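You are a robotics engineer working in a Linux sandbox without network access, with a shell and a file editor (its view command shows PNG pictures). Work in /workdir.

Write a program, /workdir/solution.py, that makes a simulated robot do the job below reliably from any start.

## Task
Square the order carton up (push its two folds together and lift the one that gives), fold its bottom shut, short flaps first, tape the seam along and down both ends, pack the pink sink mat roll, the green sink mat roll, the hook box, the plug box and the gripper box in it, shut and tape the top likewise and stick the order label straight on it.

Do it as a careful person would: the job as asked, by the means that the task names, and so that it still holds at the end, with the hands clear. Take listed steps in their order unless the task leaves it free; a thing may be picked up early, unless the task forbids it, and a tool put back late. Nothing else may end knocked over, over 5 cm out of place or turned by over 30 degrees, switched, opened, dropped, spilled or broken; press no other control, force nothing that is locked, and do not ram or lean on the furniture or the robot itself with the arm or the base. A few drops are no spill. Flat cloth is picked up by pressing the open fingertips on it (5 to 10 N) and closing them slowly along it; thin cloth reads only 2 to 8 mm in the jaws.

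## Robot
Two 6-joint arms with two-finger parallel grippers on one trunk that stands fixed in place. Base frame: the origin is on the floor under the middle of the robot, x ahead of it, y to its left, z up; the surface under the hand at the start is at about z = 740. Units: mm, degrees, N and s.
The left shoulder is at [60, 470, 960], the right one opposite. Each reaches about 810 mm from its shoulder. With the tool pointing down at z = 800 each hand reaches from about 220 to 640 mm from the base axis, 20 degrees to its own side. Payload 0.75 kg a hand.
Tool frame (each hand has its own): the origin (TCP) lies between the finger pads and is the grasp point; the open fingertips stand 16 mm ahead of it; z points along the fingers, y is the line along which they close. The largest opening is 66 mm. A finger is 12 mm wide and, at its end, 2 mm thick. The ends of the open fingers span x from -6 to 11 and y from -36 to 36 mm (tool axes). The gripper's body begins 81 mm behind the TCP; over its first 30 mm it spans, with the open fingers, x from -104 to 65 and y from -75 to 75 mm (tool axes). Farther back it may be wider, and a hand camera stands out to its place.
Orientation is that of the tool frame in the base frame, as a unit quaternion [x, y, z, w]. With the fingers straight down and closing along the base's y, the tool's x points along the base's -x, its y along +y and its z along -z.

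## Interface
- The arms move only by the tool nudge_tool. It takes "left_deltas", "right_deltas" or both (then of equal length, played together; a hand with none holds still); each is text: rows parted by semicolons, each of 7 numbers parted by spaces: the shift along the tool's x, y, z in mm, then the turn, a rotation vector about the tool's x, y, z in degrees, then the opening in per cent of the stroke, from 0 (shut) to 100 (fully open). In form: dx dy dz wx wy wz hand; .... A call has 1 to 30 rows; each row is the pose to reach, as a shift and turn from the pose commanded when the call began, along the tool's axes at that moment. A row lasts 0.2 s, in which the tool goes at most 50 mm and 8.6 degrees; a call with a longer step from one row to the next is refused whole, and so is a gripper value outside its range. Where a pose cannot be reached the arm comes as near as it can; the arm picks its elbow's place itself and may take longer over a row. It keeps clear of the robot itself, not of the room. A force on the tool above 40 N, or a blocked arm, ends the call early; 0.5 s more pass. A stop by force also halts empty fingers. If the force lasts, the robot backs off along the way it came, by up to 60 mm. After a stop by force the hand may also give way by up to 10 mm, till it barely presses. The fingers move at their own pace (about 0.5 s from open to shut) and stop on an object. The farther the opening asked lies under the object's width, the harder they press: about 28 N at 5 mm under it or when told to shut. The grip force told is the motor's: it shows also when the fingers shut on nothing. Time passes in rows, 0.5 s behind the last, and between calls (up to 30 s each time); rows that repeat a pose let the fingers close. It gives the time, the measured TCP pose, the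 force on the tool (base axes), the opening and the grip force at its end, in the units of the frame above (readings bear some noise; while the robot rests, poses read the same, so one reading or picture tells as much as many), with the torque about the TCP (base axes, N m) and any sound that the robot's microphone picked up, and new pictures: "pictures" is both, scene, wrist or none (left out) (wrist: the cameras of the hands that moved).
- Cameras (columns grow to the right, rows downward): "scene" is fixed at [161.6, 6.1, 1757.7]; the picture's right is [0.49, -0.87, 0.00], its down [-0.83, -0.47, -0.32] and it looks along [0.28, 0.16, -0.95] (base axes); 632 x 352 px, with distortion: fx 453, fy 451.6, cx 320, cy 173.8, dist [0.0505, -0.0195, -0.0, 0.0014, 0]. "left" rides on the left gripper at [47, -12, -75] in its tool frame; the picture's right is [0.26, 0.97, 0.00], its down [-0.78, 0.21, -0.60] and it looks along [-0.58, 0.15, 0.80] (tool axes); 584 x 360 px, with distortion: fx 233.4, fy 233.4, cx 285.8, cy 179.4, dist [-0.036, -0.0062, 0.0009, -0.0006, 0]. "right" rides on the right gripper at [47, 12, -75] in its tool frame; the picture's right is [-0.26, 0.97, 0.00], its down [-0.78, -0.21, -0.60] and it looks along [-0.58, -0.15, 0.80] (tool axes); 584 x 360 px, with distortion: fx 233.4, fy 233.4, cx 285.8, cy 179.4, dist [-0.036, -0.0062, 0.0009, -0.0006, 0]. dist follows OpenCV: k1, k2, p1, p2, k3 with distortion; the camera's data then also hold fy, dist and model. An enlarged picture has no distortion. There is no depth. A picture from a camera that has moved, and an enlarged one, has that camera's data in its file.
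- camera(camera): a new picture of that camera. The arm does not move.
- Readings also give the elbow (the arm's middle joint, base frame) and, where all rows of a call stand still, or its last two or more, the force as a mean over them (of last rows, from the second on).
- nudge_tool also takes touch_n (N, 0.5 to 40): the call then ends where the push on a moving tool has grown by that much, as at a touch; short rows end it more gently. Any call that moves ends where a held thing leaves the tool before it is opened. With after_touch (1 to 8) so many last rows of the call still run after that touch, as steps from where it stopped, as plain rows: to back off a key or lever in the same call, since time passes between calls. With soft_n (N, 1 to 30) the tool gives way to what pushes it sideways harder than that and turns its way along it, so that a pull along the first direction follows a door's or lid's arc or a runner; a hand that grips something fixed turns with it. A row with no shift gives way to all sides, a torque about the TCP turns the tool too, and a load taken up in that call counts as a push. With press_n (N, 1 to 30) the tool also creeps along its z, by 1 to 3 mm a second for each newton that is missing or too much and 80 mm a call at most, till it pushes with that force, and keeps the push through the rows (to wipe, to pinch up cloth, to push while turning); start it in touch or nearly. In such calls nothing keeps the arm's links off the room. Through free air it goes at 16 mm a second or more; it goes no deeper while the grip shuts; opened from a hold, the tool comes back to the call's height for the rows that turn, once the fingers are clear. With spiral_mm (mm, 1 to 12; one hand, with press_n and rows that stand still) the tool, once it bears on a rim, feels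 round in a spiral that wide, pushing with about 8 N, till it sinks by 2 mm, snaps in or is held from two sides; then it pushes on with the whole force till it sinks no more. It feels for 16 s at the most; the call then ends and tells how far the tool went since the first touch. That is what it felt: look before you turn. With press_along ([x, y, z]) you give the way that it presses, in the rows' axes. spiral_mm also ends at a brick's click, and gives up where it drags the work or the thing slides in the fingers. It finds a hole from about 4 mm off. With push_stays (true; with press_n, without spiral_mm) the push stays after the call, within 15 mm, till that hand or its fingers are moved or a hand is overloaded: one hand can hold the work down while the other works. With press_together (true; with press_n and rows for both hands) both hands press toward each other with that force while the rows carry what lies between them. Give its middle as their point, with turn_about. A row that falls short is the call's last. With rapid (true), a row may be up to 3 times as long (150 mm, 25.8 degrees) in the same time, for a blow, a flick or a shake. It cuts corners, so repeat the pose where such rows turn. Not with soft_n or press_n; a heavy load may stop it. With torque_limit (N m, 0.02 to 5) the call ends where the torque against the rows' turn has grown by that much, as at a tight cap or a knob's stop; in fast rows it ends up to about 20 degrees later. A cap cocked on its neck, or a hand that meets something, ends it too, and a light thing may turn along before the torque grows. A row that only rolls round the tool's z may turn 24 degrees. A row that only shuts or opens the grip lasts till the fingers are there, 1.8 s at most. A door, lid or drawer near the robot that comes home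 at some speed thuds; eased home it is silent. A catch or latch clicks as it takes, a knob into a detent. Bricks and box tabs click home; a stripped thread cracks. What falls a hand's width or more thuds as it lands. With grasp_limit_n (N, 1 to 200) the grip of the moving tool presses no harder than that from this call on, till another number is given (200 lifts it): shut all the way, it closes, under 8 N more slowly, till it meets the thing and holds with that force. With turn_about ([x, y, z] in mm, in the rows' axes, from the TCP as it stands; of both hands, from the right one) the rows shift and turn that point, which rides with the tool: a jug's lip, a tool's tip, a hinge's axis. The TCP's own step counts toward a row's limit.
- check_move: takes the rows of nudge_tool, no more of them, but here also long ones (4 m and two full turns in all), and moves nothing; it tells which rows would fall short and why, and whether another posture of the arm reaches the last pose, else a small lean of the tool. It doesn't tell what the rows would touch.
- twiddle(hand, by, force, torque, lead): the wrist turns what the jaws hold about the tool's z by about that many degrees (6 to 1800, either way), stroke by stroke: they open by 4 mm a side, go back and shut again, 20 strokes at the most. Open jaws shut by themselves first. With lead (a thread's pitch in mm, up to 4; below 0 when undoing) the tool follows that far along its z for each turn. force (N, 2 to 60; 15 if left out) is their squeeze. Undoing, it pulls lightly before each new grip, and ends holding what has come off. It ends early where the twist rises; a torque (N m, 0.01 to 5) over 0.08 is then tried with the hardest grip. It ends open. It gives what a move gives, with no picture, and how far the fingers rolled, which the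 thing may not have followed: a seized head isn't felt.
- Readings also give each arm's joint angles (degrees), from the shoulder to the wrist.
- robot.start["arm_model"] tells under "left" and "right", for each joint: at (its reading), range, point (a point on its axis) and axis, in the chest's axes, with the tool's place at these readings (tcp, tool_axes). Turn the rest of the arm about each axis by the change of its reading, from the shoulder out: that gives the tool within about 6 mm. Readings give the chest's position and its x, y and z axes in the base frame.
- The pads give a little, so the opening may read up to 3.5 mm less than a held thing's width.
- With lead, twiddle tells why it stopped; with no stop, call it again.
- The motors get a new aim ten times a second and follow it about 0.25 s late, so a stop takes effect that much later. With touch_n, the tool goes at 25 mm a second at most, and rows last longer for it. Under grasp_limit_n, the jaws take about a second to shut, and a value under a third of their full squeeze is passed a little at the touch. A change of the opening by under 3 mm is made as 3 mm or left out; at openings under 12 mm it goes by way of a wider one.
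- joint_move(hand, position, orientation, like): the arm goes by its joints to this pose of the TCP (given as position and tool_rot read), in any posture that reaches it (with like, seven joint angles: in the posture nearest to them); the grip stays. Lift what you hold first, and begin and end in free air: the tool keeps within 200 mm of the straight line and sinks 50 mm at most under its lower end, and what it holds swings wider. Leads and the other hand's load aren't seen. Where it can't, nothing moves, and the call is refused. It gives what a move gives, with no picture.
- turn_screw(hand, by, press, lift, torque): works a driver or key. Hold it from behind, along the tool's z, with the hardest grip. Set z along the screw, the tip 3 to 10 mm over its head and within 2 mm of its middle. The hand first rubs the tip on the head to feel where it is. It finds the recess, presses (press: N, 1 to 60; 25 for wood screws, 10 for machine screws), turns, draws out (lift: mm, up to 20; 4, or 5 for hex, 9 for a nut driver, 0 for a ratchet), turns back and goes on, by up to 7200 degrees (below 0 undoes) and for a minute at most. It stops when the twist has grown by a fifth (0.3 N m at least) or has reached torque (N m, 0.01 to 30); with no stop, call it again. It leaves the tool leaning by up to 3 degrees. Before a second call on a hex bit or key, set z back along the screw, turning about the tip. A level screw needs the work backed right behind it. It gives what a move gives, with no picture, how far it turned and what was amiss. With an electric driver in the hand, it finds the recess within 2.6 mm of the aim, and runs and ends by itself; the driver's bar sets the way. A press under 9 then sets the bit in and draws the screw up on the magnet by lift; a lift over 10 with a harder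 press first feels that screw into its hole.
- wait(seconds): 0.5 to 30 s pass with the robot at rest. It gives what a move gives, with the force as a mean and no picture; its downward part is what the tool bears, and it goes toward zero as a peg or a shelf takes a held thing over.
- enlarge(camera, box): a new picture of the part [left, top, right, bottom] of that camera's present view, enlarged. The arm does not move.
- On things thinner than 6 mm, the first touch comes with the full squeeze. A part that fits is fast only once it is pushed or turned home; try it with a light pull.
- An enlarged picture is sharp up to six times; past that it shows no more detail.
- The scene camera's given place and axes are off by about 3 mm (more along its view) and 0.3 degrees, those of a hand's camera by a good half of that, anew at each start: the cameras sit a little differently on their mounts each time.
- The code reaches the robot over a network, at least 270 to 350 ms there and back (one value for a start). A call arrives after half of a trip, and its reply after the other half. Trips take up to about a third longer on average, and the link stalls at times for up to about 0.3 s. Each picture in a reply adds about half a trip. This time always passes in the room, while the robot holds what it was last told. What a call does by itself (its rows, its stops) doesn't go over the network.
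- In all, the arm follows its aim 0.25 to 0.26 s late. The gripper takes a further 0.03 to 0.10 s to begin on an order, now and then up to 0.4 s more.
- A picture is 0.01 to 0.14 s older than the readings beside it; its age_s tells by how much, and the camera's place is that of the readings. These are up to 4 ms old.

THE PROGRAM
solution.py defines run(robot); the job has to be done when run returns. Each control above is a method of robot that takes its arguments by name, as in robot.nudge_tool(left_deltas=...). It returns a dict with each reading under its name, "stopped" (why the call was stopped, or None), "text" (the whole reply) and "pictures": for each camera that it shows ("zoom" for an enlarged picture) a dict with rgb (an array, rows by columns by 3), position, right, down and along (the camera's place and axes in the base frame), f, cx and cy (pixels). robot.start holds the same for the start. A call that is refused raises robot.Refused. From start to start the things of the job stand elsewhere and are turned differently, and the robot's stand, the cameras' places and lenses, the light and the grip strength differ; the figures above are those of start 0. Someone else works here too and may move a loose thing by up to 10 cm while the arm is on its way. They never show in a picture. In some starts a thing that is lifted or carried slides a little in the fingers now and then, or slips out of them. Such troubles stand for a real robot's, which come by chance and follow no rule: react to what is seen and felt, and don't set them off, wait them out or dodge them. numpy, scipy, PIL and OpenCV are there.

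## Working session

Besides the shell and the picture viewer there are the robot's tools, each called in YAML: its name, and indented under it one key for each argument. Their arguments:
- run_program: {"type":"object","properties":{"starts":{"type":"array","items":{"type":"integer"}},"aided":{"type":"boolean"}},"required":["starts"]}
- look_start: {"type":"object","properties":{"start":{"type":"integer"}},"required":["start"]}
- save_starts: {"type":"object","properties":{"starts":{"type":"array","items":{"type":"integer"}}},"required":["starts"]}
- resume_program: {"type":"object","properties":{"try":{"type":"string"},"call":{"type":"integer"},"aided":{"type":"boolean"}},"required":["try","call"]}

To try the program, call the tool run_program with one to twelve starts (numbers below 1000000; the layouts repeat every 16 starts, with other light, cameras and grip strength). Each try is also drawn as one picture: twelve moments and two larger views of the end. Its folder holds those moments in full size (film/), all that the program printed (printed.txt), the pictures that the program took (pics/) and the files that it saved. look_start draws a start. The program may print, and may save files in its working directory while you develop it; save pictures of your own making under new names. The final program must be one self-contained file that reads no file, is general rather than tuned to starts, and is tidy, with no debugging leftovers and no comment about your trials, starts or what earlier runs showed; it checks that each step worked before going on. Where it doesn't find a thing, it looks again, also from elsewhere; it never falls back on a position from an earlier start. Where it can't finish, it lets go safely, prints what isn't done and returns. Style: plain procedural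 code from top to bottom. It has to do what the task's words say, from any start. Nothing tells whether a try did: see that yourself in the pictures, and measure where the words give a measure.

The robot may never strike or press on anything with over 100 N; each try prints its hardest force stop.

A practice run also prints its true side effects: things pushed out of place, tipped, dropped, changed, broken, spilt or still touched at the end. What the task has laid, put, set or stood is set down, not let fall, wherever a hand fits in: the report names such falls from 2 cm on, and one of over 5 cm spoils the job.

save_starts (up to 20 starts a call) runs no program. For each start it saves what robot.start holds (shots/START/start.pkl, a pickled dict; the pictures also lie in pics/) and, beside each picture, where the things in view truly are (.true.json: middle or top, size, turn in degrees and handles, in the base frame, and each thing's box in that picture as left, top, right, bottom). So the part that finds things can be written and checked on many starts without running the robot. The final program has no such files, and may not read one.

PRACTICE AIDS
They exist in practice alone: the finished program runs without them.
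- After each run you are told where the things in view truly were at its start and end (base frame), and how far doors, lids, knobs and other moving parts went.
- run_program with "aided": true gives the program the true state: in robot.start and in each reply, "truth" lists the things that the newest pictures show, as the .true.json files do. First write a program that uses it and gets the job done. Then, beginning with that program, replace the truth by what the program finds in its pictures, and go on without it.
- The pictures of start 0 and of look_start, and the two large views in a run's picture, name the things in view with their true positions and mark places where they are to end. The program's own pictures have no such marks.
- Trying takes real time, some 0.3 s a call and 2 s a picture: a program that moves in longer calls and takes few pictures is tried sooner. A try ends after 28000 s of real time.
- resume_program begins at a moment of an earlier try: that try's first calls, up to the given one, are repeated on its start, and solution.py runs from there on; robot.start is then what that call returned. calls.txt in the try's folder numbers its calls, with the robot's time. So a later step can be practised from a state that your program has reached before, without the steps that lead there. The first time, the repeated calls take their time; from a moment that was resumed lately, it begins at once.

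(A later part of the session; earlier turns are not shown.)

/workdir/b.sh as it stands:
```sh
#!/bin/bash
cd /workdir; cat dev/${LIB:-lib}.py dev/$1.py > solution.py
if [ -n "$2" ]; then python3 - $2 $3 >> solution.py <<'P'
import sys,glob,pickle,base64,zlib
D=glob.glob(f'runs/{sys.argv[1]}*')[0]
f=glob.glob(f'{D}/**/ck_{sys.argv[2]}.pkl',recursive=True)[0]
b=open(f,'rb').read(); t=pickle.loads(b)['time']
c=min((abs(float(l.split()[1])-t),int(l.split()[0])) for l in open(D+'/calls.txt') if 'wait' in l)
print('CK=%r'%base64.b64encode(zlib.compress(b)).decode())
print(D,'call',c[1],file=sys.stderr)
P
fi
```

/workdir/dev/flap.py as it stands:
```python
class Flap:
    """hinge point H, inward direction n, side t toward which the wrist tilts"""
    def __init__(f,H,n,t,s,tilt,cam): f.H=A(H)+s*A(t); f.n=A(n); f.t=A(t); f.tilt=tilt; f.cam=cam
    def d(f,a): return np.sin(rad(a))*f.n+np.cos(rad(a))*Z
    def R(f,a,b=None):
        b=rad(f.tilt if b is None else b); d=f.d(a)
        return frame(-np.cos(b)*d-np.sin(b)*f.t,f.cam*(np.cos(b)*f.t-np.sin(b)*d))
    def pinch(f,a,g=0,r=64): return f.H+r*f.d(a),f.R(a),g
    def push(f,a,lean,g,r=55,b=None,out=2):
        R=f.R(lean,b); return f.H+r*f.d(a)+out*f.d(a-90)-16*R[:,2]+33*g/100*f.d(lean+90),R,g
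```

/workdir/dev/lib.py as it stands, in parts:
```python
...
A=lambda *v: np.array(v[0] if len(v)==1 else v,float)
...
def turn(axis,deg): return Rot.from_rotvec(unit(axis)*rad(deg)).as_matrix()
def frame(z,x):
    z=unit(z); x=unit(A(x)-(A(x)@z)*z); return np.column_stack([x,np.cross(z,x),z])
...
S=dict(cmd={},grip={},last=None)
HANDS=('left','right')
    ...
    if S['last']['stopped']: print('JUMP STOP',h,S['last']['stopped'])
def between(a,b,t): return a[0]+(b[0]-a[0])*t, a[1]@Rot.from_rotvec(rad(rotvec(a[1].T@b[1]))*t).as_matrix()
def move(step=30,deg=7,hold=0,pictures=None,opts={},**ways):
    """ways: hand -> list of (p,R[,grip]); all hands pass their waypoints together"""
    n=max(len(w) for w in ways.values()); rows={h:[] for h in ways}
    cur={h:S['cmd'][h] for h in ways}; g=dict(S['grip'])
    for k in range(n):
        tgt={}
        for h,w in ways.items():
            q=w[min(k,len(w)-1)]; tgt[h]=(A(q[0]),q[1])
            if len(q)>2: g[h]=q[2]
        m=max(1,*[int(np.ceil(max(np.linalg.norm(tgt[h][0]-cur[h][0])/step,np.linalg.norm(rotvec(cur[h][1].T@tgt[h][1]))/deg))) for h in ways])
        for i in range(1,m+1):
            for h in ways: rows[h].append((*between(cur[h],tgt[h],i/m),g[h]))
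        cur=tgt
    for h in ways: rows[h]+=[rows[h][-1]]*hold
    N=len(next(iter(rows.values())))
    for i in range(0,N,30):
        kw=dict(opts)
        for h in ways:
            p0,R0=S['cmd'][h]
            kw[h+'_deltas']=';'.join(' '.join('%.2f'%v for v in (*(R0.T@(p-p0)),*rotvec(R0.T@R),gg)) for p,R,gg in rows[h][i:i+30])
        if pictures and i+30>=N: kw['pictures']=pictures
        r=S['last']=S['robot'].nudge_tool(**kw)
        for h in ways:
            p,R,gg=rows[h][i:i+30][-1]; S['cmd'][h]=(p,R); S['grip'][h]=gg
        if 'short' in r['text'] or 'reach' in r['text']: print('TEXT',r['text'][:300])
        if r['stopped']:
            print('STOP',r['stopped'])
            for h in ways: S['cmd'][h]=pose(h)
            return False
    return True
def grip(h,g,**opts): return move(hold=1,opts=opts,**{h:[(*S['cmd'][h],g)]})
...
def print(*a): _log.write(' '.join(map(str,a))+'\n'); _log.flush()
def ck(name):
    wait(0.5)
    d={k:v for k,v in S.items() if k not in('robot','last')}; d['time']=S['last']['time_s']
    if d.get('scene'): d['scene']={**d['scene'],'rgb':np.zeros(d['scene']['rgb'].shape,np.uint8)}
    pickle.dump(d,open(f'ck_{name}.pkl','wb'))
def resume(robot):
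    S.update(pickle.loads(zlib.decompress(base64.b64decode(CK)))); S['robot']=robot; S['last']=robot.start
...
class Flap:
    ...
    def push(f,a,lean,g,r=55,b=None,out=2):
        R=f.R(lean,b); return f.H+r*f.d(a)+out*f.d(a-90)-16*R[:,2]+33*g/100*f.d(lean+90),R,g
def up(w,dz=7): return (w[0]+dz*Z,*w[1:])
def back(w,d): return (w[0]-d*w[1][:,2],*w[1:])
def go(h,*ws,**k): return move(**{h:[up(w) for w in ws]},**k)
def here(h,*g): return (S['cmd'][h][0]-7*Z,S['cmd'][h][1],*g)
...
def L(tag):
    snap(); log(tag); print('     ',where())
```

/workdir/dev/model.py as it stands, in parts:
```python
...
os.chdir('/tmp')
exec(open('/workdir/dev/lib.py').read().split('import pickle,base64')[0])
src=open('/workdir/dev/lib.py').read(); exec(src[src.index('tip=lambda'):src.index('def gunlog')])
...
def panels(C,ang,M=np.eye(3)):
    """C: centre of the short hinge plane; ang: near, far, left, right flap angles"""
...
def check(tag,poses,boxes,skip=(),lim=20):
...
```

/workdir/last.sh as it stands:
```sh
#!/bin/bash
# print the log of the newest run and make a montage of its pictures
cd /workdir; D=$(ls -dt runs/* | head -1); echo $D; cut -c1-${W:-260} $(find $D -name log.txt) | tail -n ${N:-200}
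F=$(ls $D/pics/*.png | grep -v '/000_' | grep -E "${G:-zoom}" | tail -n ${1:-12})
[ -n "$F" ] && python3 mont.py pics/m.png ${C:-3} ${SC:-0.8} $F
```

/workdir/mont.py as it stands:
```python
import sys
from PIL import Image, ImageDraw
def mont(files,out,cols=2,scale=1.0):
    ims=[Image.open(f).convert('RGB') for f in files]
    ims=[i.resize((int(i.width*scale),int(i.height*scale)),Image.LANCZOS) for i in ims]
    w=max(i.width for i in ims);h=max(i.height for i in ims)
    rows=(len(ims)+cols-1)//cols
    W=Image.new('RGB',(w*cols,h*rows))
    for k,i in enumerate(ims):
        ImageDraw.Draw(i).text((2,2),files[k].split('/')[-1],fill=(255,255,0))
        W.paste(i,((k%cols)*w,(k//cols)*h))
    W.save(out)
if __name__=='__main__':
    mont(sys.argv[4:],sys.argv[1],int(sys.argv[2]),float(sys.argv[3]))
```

View /workdir/pics/m.png

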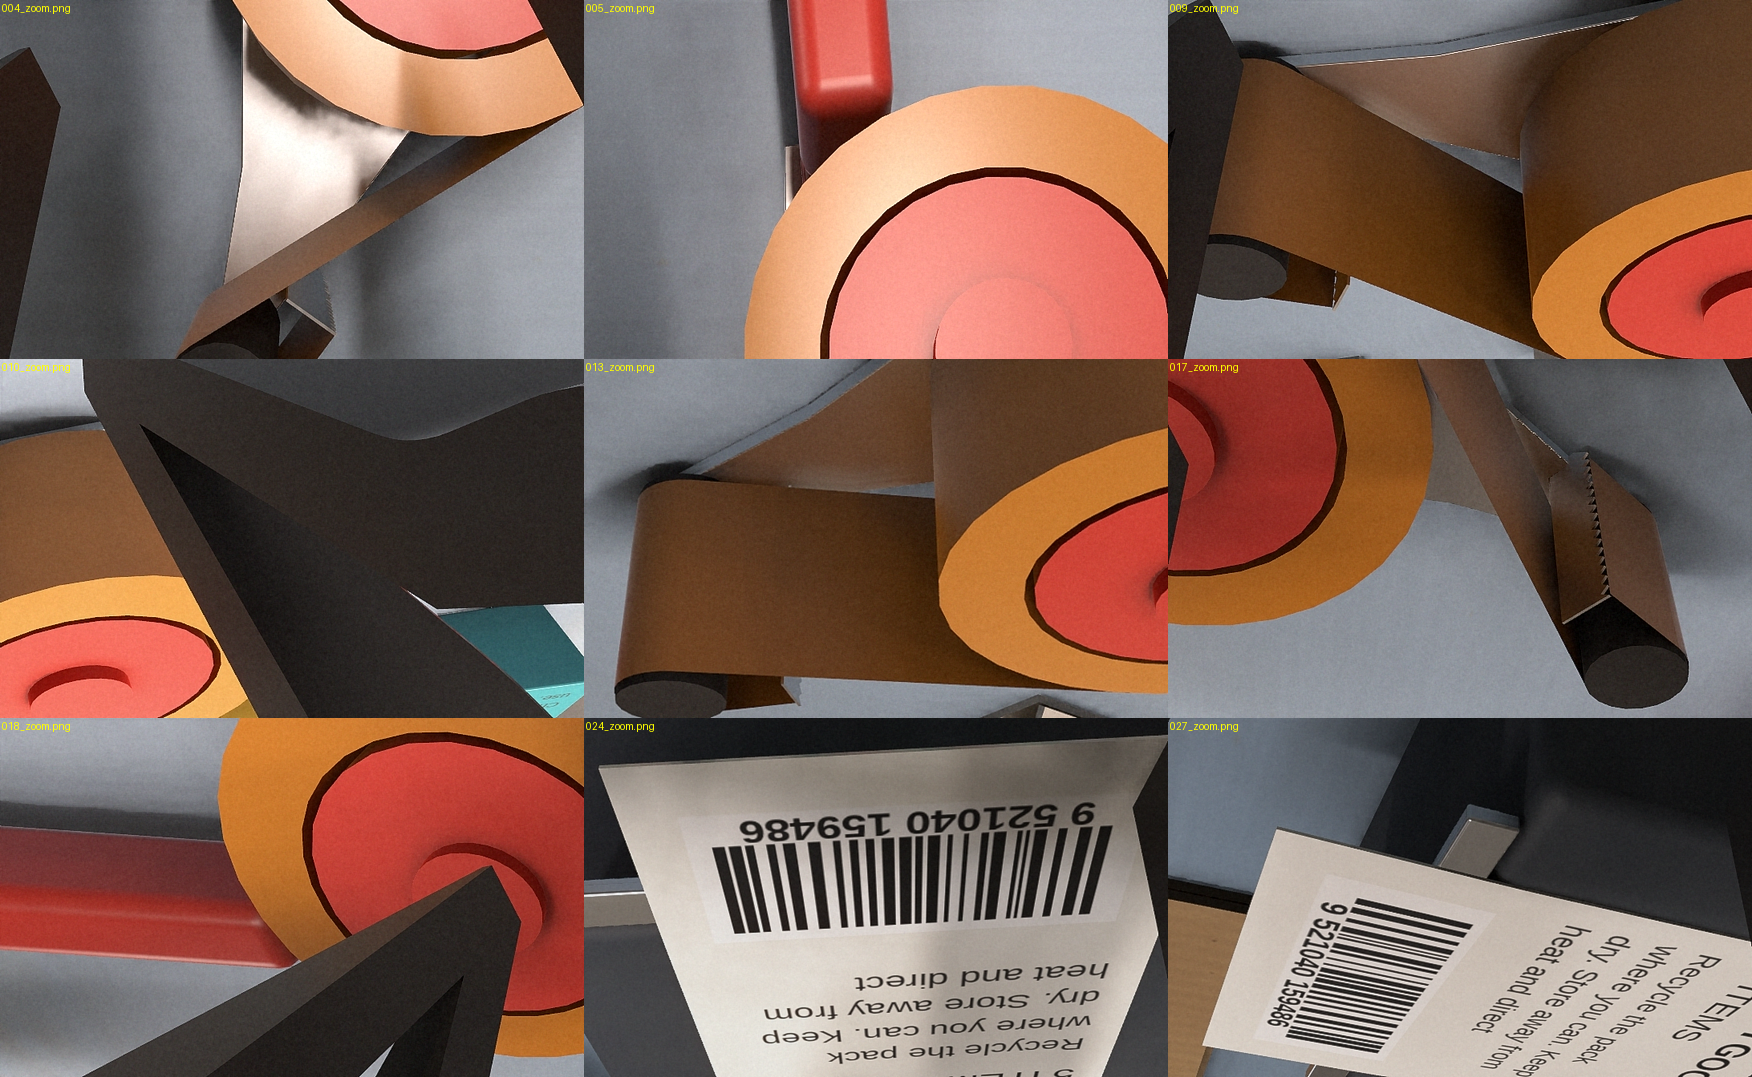

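```bash
cd /workdir; python3 - <<'P'
s=open('dev/lib.py').read()
s=s.replace("""        if 'short' in r['text'] or 'reach' in r['text']: print('TEXT',r['text'][:300])
""","""        extra=[l for l in r['text'].split('\\n') if not l.startswith(('time_s','left_','right_','chest','truth'))]
        if 'short' in r['text'] or 'reach' in r['text']: print('TEXT',extra)
""")
s=s.replace("""    for h in ways: rows[h]+=[rows[h][-1]]*hold
""","""    for h in ways:
        rows[h]+=[rows[h][-1]]*hold
        far=max(reach(h,p,R) for p,R,_ in rows[h])
        if far>592: print('REACH',h,round(far))
""")
s=s.replace("def between(","def reach(h,p,R): return np.linalg.norm(A(p)-199.7*R[:,2]-A(60,470 if h=='left' else -470,960))\ndef between(")
open('dev/lib.py','w').write(s)
P
cat > dev/e13.py <<'P'
def run(robot):
    resume(robot)
    p,R=S['cmd']['right']; H=A(485,-5,927); c0=A(400,-5,927)
    print(reach('right',p,R))
    ws=[]
    for k in range(1,10):
        t=min(1,k/3) if k<9 else 0
        T=turn(Y,8*t); p1=H+T@(p-H)+A(0,0,30*t); R1=T@R
        M=turn(Z,-90*min(k,8)/8); ws.append((c0+M@(p1-c0)+A(0,5,0)*min(k,8)/8,M@R1))
        print(reach('right',*ws[-1]))
    move(left=[([330,300,1080],frame([0,-.3,-1],-X),100)])
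    move(step=15,deg=4,right=ws[:4]); L('half')
    move(step=15,deg=4,hold=1,right=ws[4:]); L('yawed')
    grip('right',100); L('free')
    ck('d')
P
./b.sh e13 020 d
```

```text
runs/020_start15 call 67
```

resume_program:
  try: "020_start15"
  call: 67
  aided: true

```text
start 15: the program ran to its end; ended at 136 s after 8 calls; force stops 0; side effects: none; picture: runs/027_start15/film.png
truly, at the start (base frame, mm): sink mat roll middle [410.0, 310.0, 760.0], turned 0.0 degrees; order carton inside top [395.0, 120.0, 828.0], turned -90.0 degrees; sink mat roll middle [410.0, 385.0, 760.0], turned 0.0 degrees; hook box middle [345.0, -230.0, 757.0], turned 0.0 degrees; plug box middle [440.0, -230.0, 757.0], turned 0.0 degrees; gripper box middle [530.0, -230.0, 755.0], turned 0.0 degrees; order label middle [620.0, 330.0, 815.0], turned -90.0 degrees; order carton left bottom flap middle [350.0, 155.0, 749.0], turned to 0.0 degrees (shut 90.0, open 0.0); order carton back bottom flap middle [346.0, -50.0, 752.0], turned to 0.0 degrees (shut 90.0, open 0.0); order carton left wall middle [440.0, 155.0, 749.0], turned to 2.0 degrees (shut 90.0, open 0.0); order carton front bottom flap middle [346.0, 120.0, 742.0], turned to 0.0 degrees (shut 90.0, open 0.0); order carton back wall middle [440.0, -50.0, 752.0], turned to 178.0 degrees (shut 90.0, open 0.0); order carton left top flap middle [530.0, 155.0, 749.0], turned to 0.0 degrees (shut 90.0, open 0.0); order carton back top flap middle [534.0, -50.0, 752.0], turned to 0.0 degrees (shut 90.0, open 0.0); order carton front top flap middle [534.0, 120.0, 742.0], turned to 0.0 degrees (shut 90.0, open 0.0); label feeder middle [646.0, 330.0, 777.0], turned -90.0 degrees
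truly, at the end (base frame, mm): order carton middle [436.0, 77.0, 876.0], turned 180.0 degrees; sink mat roll middle [413.0, 302.0, 760.0], turned 0.0 degrees; order carton inside top [435.0, -10.0, 921.0], turned 180.0 degrees; sink mat roll middle [410.0, 385.0, 760.0], turned 0.0 degrees; hook box middle [345.0, -230.0, 757.0], turned 0.0 degrees; plug box middle [440.0, -230.0, 757.0], turned 0.0 degrees; gripper box middle [530.0, -230.0, 755.0], turned 0.0 degrees; order label middle [620.0, 330.0, 815.0], turned -90.0 degrees; order carton back bottom flap middle [409.0, -94.0, 970.0], turned to 1.2 degrees (shut 90.0, open 0.0); order carton right bottom flap middle [300.0, -8.0, 966.0], turned to 0.0 degrees (shut 90.0, open 0.0); order carton back wall middle [409.0, -95.0, 876.0], turned to 98.8 degrees (shut 90.0, open 0.0); order carton right wall middle [300.0, -8.0, 876.0], turned to 81.2 degrees (shut 90.0, open 0.0); order carton front bottom flap middle [436.0, 76.0, 970.0], turned to 1.2 degrees (shut 90.0, open 0.0); order carton left bottom flap middle [544.0, -10.0, 966.0], turned to -0.0 degrees (shut 90.0, open 0.0); order carton back top flap middle [409.0, -96.0, 783.0], turned to -1.1 degrees (shut 90.0, open 0.0); order carton left wall middle [544.0, -10.0, 876.0], turned to 81.2 degrees (shut 90.0, open 0.0)
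truly, parts that move: order carton left bottom flap turns from 90 (shut) to 0 (open) degrees: 0 at the start, 0 to 0 on the way, -0 at the end; order carton back bottom flap turns from 90 (shut) to 0 (open) degrees: 0 at the start, -2.9 to 1.2 on the way, 1.2 at the end; order carton left wall turns from 90 (shut) to 0 (open) degrees: 2 at the start, 2 to 81.3 on the way, 81.2 at the end; order carton front bottom flap turns from 90 (shut) to 0 (open) degrees: 0 at the start, 0 to 1.2 on the way, 1.2 at the end; order carton back wall turns from 90 (shut) to 0 (open) degrees: 178 at the start, 98.7 to 178 on the way, 98.8 at the end; order carton left top flap turns from 90 (shut) to 0 (open) degrees: 0 at the start, 0 to 0 on the way, 0 at the end; order carton back top flap turns from 90 (shut) to 0 (open) degrees: 0 at the start, -1.7 to 0.5 on the way, -1.1 at the end; order carton front top flap turns from 90 (shut) to 0 (open) degrees: 0 at the start, 0 to 0 on the way, 0 at the end
```

```bash
cd /workdir; ./last.sh
```

```text
runs/027_start15
570.2566520046481
551.4288920370533
531.5792442053696
511.3243787808293
487.0280627123653
468.9167796305598
458.49469036028364
456.73814579669636
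463.8522297243171
476.5012620553867
half t=126.8 | l p=[328, 302, 1074] e=[-2, 2, -6] F=[-3, 3, -2] w=65.9 | r p=[451, -90, 1001] e=[2, -3, -22] F=[7, 4, -1] w=2.3 || babo=-3 bato=-0 bawa=99 frbo=1 lebo=-0 lewa=81 ribo=0 riwa=81 in=[423, 12, 932],-135.0
      baW[462, -65, 882] riW[324, -82, 890] leW[496, 91, 886]
yawed t=131.3 | l p=[328, 302, 1075] e=[-2, 2, -5] F=[-2, 0, -1] w=65.9 | r p=[378, -90, 993] e=[3, -5, 0] F=[-3, -6, 7] w=2.3 || babo=1 bato=-2 bawa=99 frbo=1 lebo=-0 lewa=81 ribo=0 riwa=81 in=[435, -9, 921],180.0
      baW[409, -94, 876] riW[300, -8, 876] leW[544, -9, 876]
free t=134.3 | l p=[328, 302, 1075] e=[-2, 2, -5] F=[-2, 1, -1] w=65.9 | r p=[378, -90, 994] e=[3, -5, 0] F=[0, 0, 0] w=65.9 || babo=1 bato=-1 bawa=99 frbo=1 lebo=-0 lewa=81 ribo=0 riwa=81 in=[435, -10, 921],180.0
      baW[409, -95, 876] riW[300, -8, 876] leW[544, -10, 876]
```

View /workdir/pics/m.png

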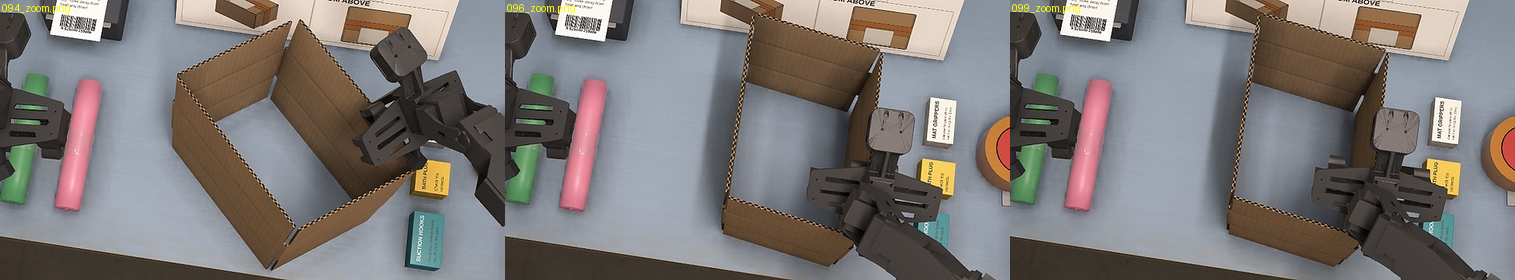

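```bash
cd /workdir; cat > /tmp/t2.py <<'P'
exec(open('/workdir/dev/model.py').read())
exec(open('/workdir/dev/flap.py').read().split('def up(')[0])
C=A(410,0,923)
for tilt in (35,20):
  for a in (0,30,60,80,100,110):
    fl={'left':Flap(C+A(0,86.5,4),Y,-X,30,tilt,1),'right':Flap(C+A(0,-86.5,4),-Y,-X,30,tilt,1)}
    check(f't{tilt} a{a}',{h:fl[h].pinch(a) for h in HANDS},panels(C,(0,0,-a,-a)),skip=[('lf','leftF'),('rf','rightF')])
P
python3 /tmp/t2.py; cat /tmp/t1.py
```

```text
t35 a0 l:477[-35, 62, 75] r:477[-35, 62, 75] l.cam-leftF=3 r.cam-rightF=3 l.cam-nearF=4 r.cam-nearF=4 l.rail-r.rail=21
t35 a30 l:377[-32, 23, 87] r:377[-32, 23, 87] l.cam-leftF=3 r.cam-rightF=3
t35 a60 l:289[159, 23, -93] r:289[159, 23, -93] l.cam-leftF=3 r.cam-rightF=3
t35 a80 l:260[160, 57, -87] r:260[160, 57, -87] l.cam-leftF=3 r.cam-rightF=3
t35 a100 l:270[163, 89, -81] r:270[163, 89, -81] l.cam-leftF=3 r.cam-rightF=3
t35 a110 l:289[167, 102, -77] r:289[167, 102, -77] l.cam-leftF=3 r.cam-rightF=3
t20 a0 l:508[-18, 72, 61] r:508[-18, 72, 61] l.rail-r.rail=21
t20 a30 l:405[9, 34, 45] r:405[9, 34, 45] 
t20 a60 l:315[107, 31, -48] r:315[107, 31, -48] 
t20 a80 l:286[131, 60, -71] r:286[131, 60, -71] 
t20 a100 l:296[139, 89, -78] r:296[139, 89, -78] 
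t20 a110 l:315[143, 102, -78] r:315[143, 102, -78] 
exec(open('/workdir/dev/model.py').read()); exec(open('/workdir/dev/flap.py').read())
for zh in (923,840):
  C=A(400,0,zh); print('---',zh)
  near=Flap(C-122*X,X,Y,0,30,1); far=Flap(C+122*X,-X,-Y,20,40,1)
  for a in (0,20,40): check(f'near{a}',{'left':near.pinch(a)},panels(C,(a,0,-50,-50)),[('lf','nearF')])
  for a,l in ((45,25),(70,5),(90,-10),(122,-10)): check(f'nearp{a}',{'left':near.push(a,l,60)},panels(C,(a,0,-50,-50)),[('lf','nearF')])
  for a in (0,20,40): check(f'far{a}',{'right':far.pinch(a)},panels(C,(67,a,-50,-50)),[('rf','farF')])
  for a,l in ((45,25),(70,5),(90,0),(122,0)): check(f'farp{a}',{'right':far.push(a,l,60,b=30)},panels(C,(67,a,-50,-50)),[('rf','farF')])
  W=tip(C+A(0,32,-15),turn(X,-22)@frame(-Z,Y),100)
  r=Flap(C+A(0,-86.5,4),Y,-X,80,35,-1)
  sk=[('lf','nearF'),('lf','farF'),('rf','rightF')]
  for a in (-50,0,30): check(f'r{a}',{'left':W,'right':r.pinch(a)},panels(C,(100,100,-50,a)),sk)
  for a,l in ((40,20),(65,-10),(90,-30)): check(f'rp{a}',{'left':W,'right':r.push(a,l,40)},panels(C,(100,100,-50,a)),sk)
  l_=Flap(C+A(0,86.5,4),-Y,-X,40,35,1)
  Hh=tip(C+A(40,-45,8),turn(X,50)@frame(-Z,-Y),0)
  for a in (-50,0,30): check(f'l{a}',{'right':Hh,'left':l_.pinch(a)},panels(C,(90,90,a,90)),[('lf','leftF'),('rf','rightF')])
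  for a,l,g in ((40,20,40),(65,5,70),(90,0,100)): check(f'lp{a}',{'right':Hh,'left':l_.push(a,l,g,r=52)},panels(C,(90,90,a,90)),[('lf','leftF'),('rf','rightF')])
```

```bash
cd /workdir; cat > dev/e14.py <<'P'
def run(robot):
    resume(robot)
    C=A(422,-9,923)
    fl={'left':Flap(A(436,76,927),Y,-X,0,10,1),'right':Flap(A(409,-95,927),-Y,-X,0,10,1)}
    def both(f,**k): move(**{h:[up(w) for w in f(fl[h])] for h in HANDS},**k)
    def lead(f,g): return (f.pinch(0)[0],f.R(15),g)
    go('left',up(lead(fl['left'],100),70),step=30)
    both(lambda f:[lead(f,100)],step=15); L('astride')
    both(lambda f:[f.pinch(15)],hold=3); L('pinch')
    fl={'left':Flap(A(405,86,927),Y,-X,0,10,1),'right':Flap(A(415,-86,927),-Y,-X,0,10,1)}
    both(lambda f:[f.pinch(25)],step=8,hold=1); L('square')
    for top in (60,100):
        both(lambda f:[f.pinch(a) for a in range(top-30,top+1,10)],step=10,deg=5,hold=1); L(f'spread{top}')
    both(lambda f:[f.pinch(a) for a in range(90,49,-10)],step=10,deg=5,hold=1); L('back')
    both(lambda f:[f.pinch(50,70)],hold=2)
    both(lambda f:[back(f.pinch(50,70),70)]); L('rel')
    ck('e')
P
./b.sh e14 027 d
```

```text
runs/027_start15 call 75
```

resume_program:
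  try: "027_start15"
  call: 75
  aided: true

```text
start 15: the program ran to its end; ended at 161 s after 17 calls; force stops 0; side effects: none; picture: runs/028_start15/film.png
truly, at the start (base frame, mm): sink mat roll middle [410.0, 310.0, 760.0], turned 0.0 degrees; order carton inside top [395.0, 120.0, 828.0], turned -90.0 degrees; sink mat roll middle [410.0, 385.0, 760.0], turned 0.0 degrees; hook box middle [345.0, -230.0, 757.0], turned 0.0 degrees; plug box middle [440.0, -230.0, 757.0], turned 0.0 degrees; gripper box middle [530.0, -230.0, 755.0], turned 0.0 degrees; order label middle [620.0, 330.0, 815.0], turned -90.0 degrees; order carton left bottom flap middle [350.0, 155.0, 749.0], turned to 0.0 degrees (shut 90.0, open 0.0); order carton back bottom flap middle [346.0, -50.0, 752.0], turned to 0.0 degrees (shut 90.0, open 0.0); order carton left wall middle [440.0, 155.0, 749.0], turned to 2.0 degrees (shut 90.0, open 0.0); order carton front bottom flap middle [346.0, 120.0, 742.0], turned to 0.0 degrees (shut 90.0, open 0.0); order carton back wall middle [440.0, -50.0, 752.0], turned to 178.0 degrees (shut 90.0, open 0.0); order carton left top flap middle [530.0, 155.0, 749.0], turned to 0.0 degrees (shut 90.0, open 0.0); order carton back top flap middle [534.0, -50.0, 752.0], turned to 0.0 degrees (shut 90.0, open 0.0); order carton front top flap middle [534.0, 120.0, 742.0], turned to 0.0 degrees (shut 90.0, open 0.0); label feeder middle [646.0, 330.0, 777.0], turned -90.0 degrees
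truly, at the end (base frame, mm): order carton middle [388.0, 85.0, 876.0], turned -180.0 degrees; sink mat roll middle [413.0, 302.0, 760.0], turned 0.0 degrees; order carton inside top [389.0, -1.0, 921.0], turned -180.0 degrees; sink mat roll middle [410.0, 385.0, 760.0], turned 0.0 degrees; hook box middle [345.0, -230.0, 757.0], turned 0.0 degrees; plug box middle [440.0, -230.0, 757.0], turned 0.0 degrees; gripper box middle [530.0, -230.0, 755.0], turned 0.0 degrees; order label middle [620.0, 330.0, 815.0], turned -90.0 degrees; order carton front bottom flap middle [388.0, 118.0, 955.0], turned to -49.8 degrees (shut 90.0, open 0.0); order carton back bottom flap middle [405.0, -121.0, 954.0], turned to -51.0 degrees (shut 90.0, open 0.0); order carton back wall middle [405.0, -88.0, 876.0], turned to 84.9 degrees (shut 90.0, open 0.0); order carton right bottom flap middle [275.0, -2.0, 966.0], turned to 0.0 degrees (shut 90.0, open 0.0); order carton left bottom flap middle [518.0, -1.0, 966.0], turned to -0.0 degrees (shut 90.0, open 0.0); order carton front top flap middle [388.0, 84.0, 783.0], turned to 1.2 degrees (shut 90.0, open 0.0); order carton back top flap middle [405.0, -88.0, 783.0], turned to -0.1 degrees (shut 90.0, open 0.0); order carton right wall middle [275.0, -2.0, 876.0], turned to 95.1 degrees (shut 90.0, open 0.0)
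truly, parts that move: order carton left bottom flap turns from 90 (shut) to 0 (open) degrees: 0 at the start, 0 to 0 on the way, -0 at the end; order carton back bottom flap turns from 90 (shut) to 0 (open) degrees: 0 at the start, -97.3 to 1.2 on the way, -51 at the end; order carton left wall turns from 90 (shut) to 0 (open) degrees: 2 at the start, 2 to 96.1 on the way, 95.1 at the end; order carton front bottom flap turns from 90 (shut) to 0 (open) degrees: 0 at the start, -98.4 to 1.2 on the way, -49.8 at the end; order carton back wall turns from 90 (shut) to 0 (open) degrees: 178 at the start, 83.9 to 178 on the way, 84.9 at the end; order carton left top flap turns from 90 (shut) to 0 (open) degrees: 0 at the start, 0 to 0 on the way, 0 at the end; order carton back top flap turns from 90 (shut) to 0 (open) degrees: 0 at the start, -1.7 to 0.5 on the way, -0.1 at the end; order carton front top flap turns from 90 (shut) to 0 (open) degrees: 0 at the start, 0 to 2 on the way, 1.2 at the end
```

```bash
cd /workdir; ./last.sh
```

```text
runs/028_start15
astride t=140.7 | l p=[436, 78, 982] e=[0, 2, -16] F=[4, -5, 1] w=65.9 | r p=[406, -97, 988] e=[-3, -2, -10] F=[-4, -3, -1] w=65.9 || babo=1 bawa=99 frbo=1 frto=2 lebo=-0 lewa=81 ribo=0 riwa=81 in=[435, -10, 921],180.0
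      baW[409, -95, 876] leW[544, -10, 876] riW[300, -8, 876]
pinch t=142.8 | l p=[431, 87, 976] e=[-5, -5, -19] F=[5, -9, 0] w=2.3 | r p=[405, -106, 980] e=[-4, 6, -16] F=[5, 8, 0] w=2.7 || babo=-11 bawa=98 frbo=-10 frto=2 lebo=-0 lewa=82 ribo=0 riwa=82 in=[432, -12, 921],179.0
      baW[409, -97, 877] riW[299, -10, 877] leW[543, -13, 877]
square t=145.3 | l p=[399, 107, 975] e=[-6, -6, -17] F=[4, -8, 0] w=2.7 | r p=[406, -104, 978] e=[-9, 9, -14] F=[4, 8, 0] w=2.7 || babo=-20 bawa=86 frbo=-19 frto=2 lebo=-0 lewa=94 ribo=0 riwa=94 in=[399, 0, 921],180.0
      baW[410, -87, 877] riW[283, 0, 877] leW[527, -1, 876]
spread60 t=148.4 | l p=[398, 134, 963] e=[-7, -8, -3] F=[0, -5, 1] w=2.7 | r p=[402, -129, 962] e=[-13, 12, -4] F=[-1, 6, 2] w=2.7 || babo=-58 bato=-0 bawa=85 frbo=-53 frto=1 lebo=-0 ribo=0 riwa=95 in=[388, 2, 924],179.0
      baW[404, -86, 882] riW[275, 1, 879]
spread100 t=151.9 | l p=[404, 146, 926] e=[-1, -3, 4] F=[1, -5, 8] w=2.3 | r p=[404, -140, 919] e=[-12, 9, -4] F=[-3, 4, 6] w=2.7 || babo=-97 bato=-0 bawa=84 frbo=-98 frto=2 lewa=96 ribo=0 riwa=96 in=[387, -1, 921],180.0
      baW[404, -87, 876] riW[274, 0, 876] leW[518, -1, 876]
back t=155.7 | l p=[394, 127, 966] e=[-10, -8, -9] F=[-2, -5, 1] w=2.3 | r p=[405, -129, 963] e=[-10, 6, -12] F=[0, 4, 0] w=2.7 || babo=-51 bato=-0 bawa=85 frbo=-50 frto=1 lebo=-0 ribo=0 riwa=95 in=[389, -1, 921],-180.0
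      baW[405, -88, 876] riW[275, -2, 876]
rel t=159.3 | l p=[393, 186, 1009] e=[0, -1, -11] F=[5, -3, 1] w=46.0 | r p=[403, -186, 1008] e=[0, 2, -12] F=[4, 2, -1] w=46.4 || babo=-51 bato=-0 bawa=85 frbo=-50 frto=1 lebo=-0 ribo=0 riwa=95 in=[389, -1, 921],-180.0
      baW[405, -88, 876] riW[275, -2, 876]
```

View /workdir/pics/m.png

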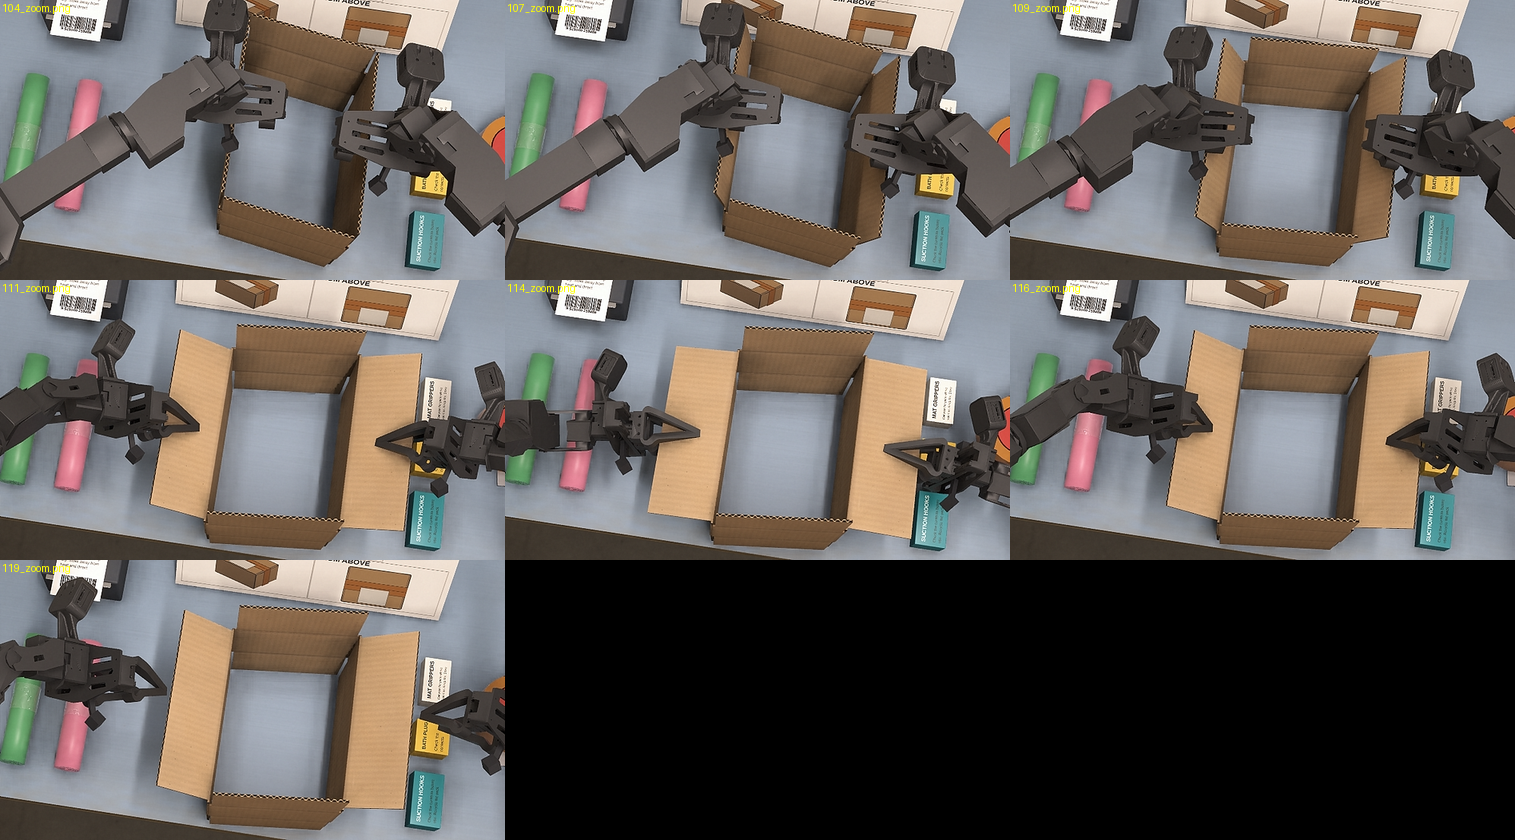

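```bash
cd /workdir
cat > dev/e15.py <<'P'
def run(robot):
    resume(robot)
    n=turn(Z,5)@X; t=turn(Z,5)@Y
    near=Flap(A(275,-2,923),n,t,0,30,1); far=Flap(A(518,-1,923),-n,-t,20,40,1)
    for h,f,lean,b in (('left',near,lambda a:np.interp(a,[45,70,90,122],[25,5,-10,-10]),30),('right',far,lambda a:np.interp(a,[45,70,90,122],[25,5,0,0]),30)):
        go(h,up(here(h),50),back(f.pinch(0,80),70))
        go(h,f.pinch(0,80),step=15); grip(h,0); L('pinch')
        go(h,*[f.pinch(a) for a in (10,20,30,42)],step=10,deg=5,hold=1); L('p40')
        go(h,f.push(42,35,60),step=10,hold=2); L('open')
        go(h,*[f.push(a,lean(a),60,b=b) for a in range(52,93,10)],step=10,deg=5); L('90')
        go(h,*[f.push(a,lean(a),60,b=b) for a in range(102,123,10)],step=10,deg=5,hold=1); L('122')
        go(h,*[f.push(a,lean(a),60,b=b,out=10) for a in (100,80,60)],up(f.push(60,lean(60),60,b=b,out=10),60),step=15)
        go(h,(A(380,230 if h=='left' else -230,1060),frame([0,-.5 if h=='left' else .5,-1],Y if h=='left' else -Y),100)); L('rel')
    ck('f')
P
./b.sh e15 028 e
```

```text
runs/028_start15 call 92
```

resume_program:
  try: "028_start15"
  call: 92
  aided: true

```text
start 15: the program ran to its end; ended at 213 s after 31 calls; force stops 0; side effects: none; picture: runs/029_start15/film.png
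truly, at the start (base frame, mm): sink mat roll middle [410.0, 310.0, 760.0], turned 0.0 degrees; order carton inside top [395.0, 120.0, 828.0], turned -90.0 degrees; sink mat roll middle [410.0, 385.0, 760.0], turned 0.0 degrees; hook box middle [345.0, -230.0, 757.0], turned 0.0 degrees; plug box middle [440.0, -230.0, 757.0], turned 0.0 degrees; gripper box middle [530.0, -230.0, 755.0], turned 0.0 degrees; order label middle [620.0, 330.0, 815.0], turned -90.0 degrees; order carton left bottom flap middle [350.0, 155.0, 749.0], turned to 0.0 degrees (shut 90.0, open 0.0); order carton back bottom flap middle [346.0, -50.0, 752.0], turned to 0.0 degrees (shut 90.0, open 0.0); order carton left wall middle [440.0, 155.0, 749.0], turned to 2.0 degrees (shut 90.0, open 0.0); order carton front bottom flap middle [346.0, 120.0, 742.0], turned to 0.0 degrees (shut 90.0, open 0.0); order carton back wall middle [440.0, -50.0, 752.0], turned to 178.0 degrees (shut 90.0, open 0.0); order carton left top flap middle [530.0, 155.0, 749.0], turned to 0.0 degrees (shut 90.0, open 0.0); order carton back top flap middle [534.0, -50.0, 752.0], turned to 0.0 degrees (shut 90.0, open 0.0); order carton front top flap middle [534.0, 120.0, 742.0], turned to 0.0 degrees (shut 90.0, open 0.0); label feeder middle [646.0, 330.0, 777.0], turned -90.0 degrees
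truly, at the end (base frame, mm): order carton middle [462.0, 100.0, 876.0], turned -179.0 degrees; sink mat roll middle [413.0, 302.0, 760.0], turned 0.0 degrees; order carton inside top [463.0, 13.0, 921.0], turned -179.0 degrees; sink mat roll middle [410.0, 385.0, 760.0], turned 0.0 degrees; hook box middle [345.0, -230.0, 757.0], turned 0.0 degrees; plug box middle [440.0, -230.0, 757.0], turned 0.0 degrees; gripper box middle [530.0, -230.0, 755.0], turned 0.0 degrees; order label middle [620.0, 330.0, 815.0], turned -90.0 degrees; order carton front bottom flap middle [461.0, 133.0, 955.0], turned to -49.8 degrees (shut 90.0, open 0.0); order carton back bottom flap middle [466.0, -107.0, 954.0], turned to -51.3 degrees (shut 90.0, open 0.0); order carton right bottom flap middle [346.0, 11.0, 966.0], turned to 6.3 degrees (shut 90.0, open 0.0); order carton back wall middle [465.0, -74.0, 876.0], turned to 89.7 degrees (shut 90.0, open 0.0); order carton right wall middle [342.0, 11.0, 876.0], turned to 90.3 degrees (shut 90.0, open 0.0); order carton left bottom flap middle [585.0, 15.0, 966.0], turned to -0.0 degrees (shut 90.0, open 0.0); order carton front top flap middle [462.0, 99.0, 783.0], turned to 1.4 degrees (shut 90.0, open 0.0); order carton back top flap middle [465.0, -74.0, 783.0], turned to 0.1 degrees (shut 90.0, open 0.0)
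truly, parts that move: order carton left bottom flap turns from 90 (shut) to 0 (open) degrees: 0 at the start, 0 to 0 on the way, -0 at the end; order carton back bottom flap turns from 90 (shut) to 0 (open) degrees: 0 at the start, -97.3 to 1.2 on the way, -51.3 at the end; order carton left wall turns from 90 (shut) to 0 (open) degrees: 2 at the start, 2 to 96.1 on the way, 90.3 at the end; order carton front bottom flap turns from 90 (shut) to 0 (open) degrees: 0 at the start, -98.4 to 1.2 on the way, -49.8 at the end; order carton back wall turns from 90 (shut) to 0 (open) degrees: 178 at the start, 82.6 to 178 on the way, 89.7 at the end; order carton left top flap turns from 90 (shut) to 0 (open) degrees: 0 at the start, -0.2 to 0 on the way, -0.2 at the end; order carton back top flap turns from 90 (shut) to 0 (open) degrees: 0 at the start, -1.1 to 4.6 on the way, 0.1 at the end; order carton front top flap turns from 90 (shut) to 0 (open) degrees: 0 at the start, -3.9 to 2 on the way, 1.4 at the end
```

```bash
cd /workdir; ./last.sh
```

```text
runs/029_start15
pinch t=168.2 | l p=[276, 1, 987] e=[1, 3, -7] F=[0, 0, 3] w=2.3 | r p=[402, -187, 1008] e=[-1, 1, -12] F=[3, 2, -1] w=46.4 || babo=-51 bato=0 bawa=86 frbo=-50 lebo=-0 ribo=-2 rito=0 riwa=94 in=[391, -2, 921],-180.0
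      riW[276, -2, 876] baW[405, -88, 876]
p40 t=171.8 | l p=[319, 2, 981] e=[1, 1, 3] F=[-2, 4, 7] w=2.3 | r p=[402, -187, 1008] e=[-1, 1, -12] F=[3, 2, -2] w=46.4 || babo=-51 bawa=88 frbo=-50 frto=1 lebo=-0 ribo=39 rito=0 riwa=92 in=[393, 2, 921],-178.0
      riW[275, -3, 876] baW[403, -85, 877]
open t=173.8 | l p=[330, 10, 959] e=[-4, -2, -13] F=[5, -6, 3] w=39.8 | r p=[402, -187, 1008] e=[-1, 1, -12] F=[3, 1, -1] w=46.4 || babo=-51 bawa=86 frbo=-50 frto=1 lebo=-0 ribo=27 rito=0 riwa=94 in=[408, 5, 921],-178.0
      riW[292, 0, 876] baW[423, -81, 876]
90 t=177.5 | l p=[345, 7, 960] e=[-1, -6, 12] F=[0, -2, 15] w=40.2 | r p=[402, -187, 1008] e=[-1, 1, -12] F=[3, 0, -1] w=46.4 || babo=-51 bato=1 bawa=83 frbo=-50 frto=0 ribo=-1 rito=0 riwa=97 in=[435, 25, 921],-168.0
      riW[327, 3, 876] baW[474, -54, 876]
122 t=179.6 | l p=[347, -3, 963] e=[8, -14, 44] F=[2, -3, 35] w=39.4 | r p=[402, -187, 1008] e=[-1, 1, -12] F=[2, 2, -1] w=46.4 || babo=-51 bato=5 bawa=83 frbo=-50 frto=-4 ribo=-2 rito=0 riwa=97 in=[436, 19, 921],-168.0
      riW[327, -3, 876] baW[475, -60, 877]
rel t=185.8 | l p=[382, 227, 1057] e=[2, -3, -10] F=[5, -4, 0] w=65.9 | r p=[402, -188, 1008] e=[-1, 0, -11] F=[2, 0, 0] w=46.4 || babo=-51 bato=0 bawa=84 frbo=-50 frto=2 lebo=-0 ribo=6 riwa=96 in=[435, 28, 921],-168.0
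      baW[470, -52, 876] riW[324, 5, 876]
REACH right 600
REACH right 600
REACH right 600
pinch t=193.6 | l p=[381, 228, 1056] e=[1, -2, -11] F=[3, -2, 0] w=65.9 | r p=[521, -24, 980] e=[1, -3, -14] F=[-6, -4, -1] w=0.0 || babo=-51 bato=0 bawa=84 frbo=-50 lebo=-0 leto=-0 lewa=96 ribo=6 in=[435, 28, 921],-168.0
      baW[470, -52, 876] leW[563, 55, 876]
p40 t=197.1 | l p=[381, 229, 1056] e=[1, -1, -11] F=[3, -1, 0] w=65.9 | r p=[479, -27, 958] e=[2, -2, -20] F=[7, 5, -1] w=0.0 || babo=-63 bato=0 bawa=89 frbo=-50 lebo=-0 lewa=91 ribo=6 riwa=91 in=[442, 31, 922],-169.0
      baW[463, -54, 876] leW[564, 55, 877] riW[325, 7, 877]
open t=199.4 | l p=[381, 229, 1057] e=[1, -1, -10] F=[2, -2, 1] w=65.9 | r p=[460, -35, 953] e=[-3, 2, -18] F=[5, 4, -1] w=40.2 || babo=-62 bato=0 bawa=89 frbo=-50 lebo=-0 lewa=91 ribo=6 riwa=91 in=[456, 18, 922],-176.0
      baW[465, -68, 876] riW[336, 10, 877] leW[579, 27, 877]
90 t=202.6 | l p=[381, 229, 1057] e=[1, -1, -10] F=[2, -2, -1] w=65.9 | r p=[440, -37, 933] e=[-5, -1, -11] F=[-6, -5, 0] w=40.2 || babo=-54 bato=0 bawa=90 frbo=-50 lebo=-0 lewa=90 ribo=6 riwa=90 in=[459, 17, 921],-177.0
      baW[465, -70, 876] riW[339, 11, 876] leW[582, 23, 876]
122 t=204.8 | l p=[381, 229, 1057] e=[1, -1, -10] F=[2, -2, 0] w=65.9 | r p=[447, -34, 912] e=[-6, 1, -4] F=[-2, -1, 4] w=40.2 || babo=-70 bato=0 bawa=90 frbo=-50 lebo=-0 lewa=90 ribo=6 riwa=90 in=[459, 17, 921],-177.0
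      baW[465, -70, 876] riW[339, 11, 877] leW[582, 22, 877]
rel t=210.8 | l p=[381, 229, 1057] e=[1, -1, -10] F=[2, -2, 0] w=65.9 | r p=[380, -228, 1057] e=[0, 2, -10] F=[3, 3, 2] w=65.9 || babo=-51 bato=0 bawa=90 frbo=-50 frto=1 lebo=-0 ribo=6 riwa=90 in=[463, 13, 921],-179.0
      baW[465, -74, 876] riW[342, 11, 876]
```

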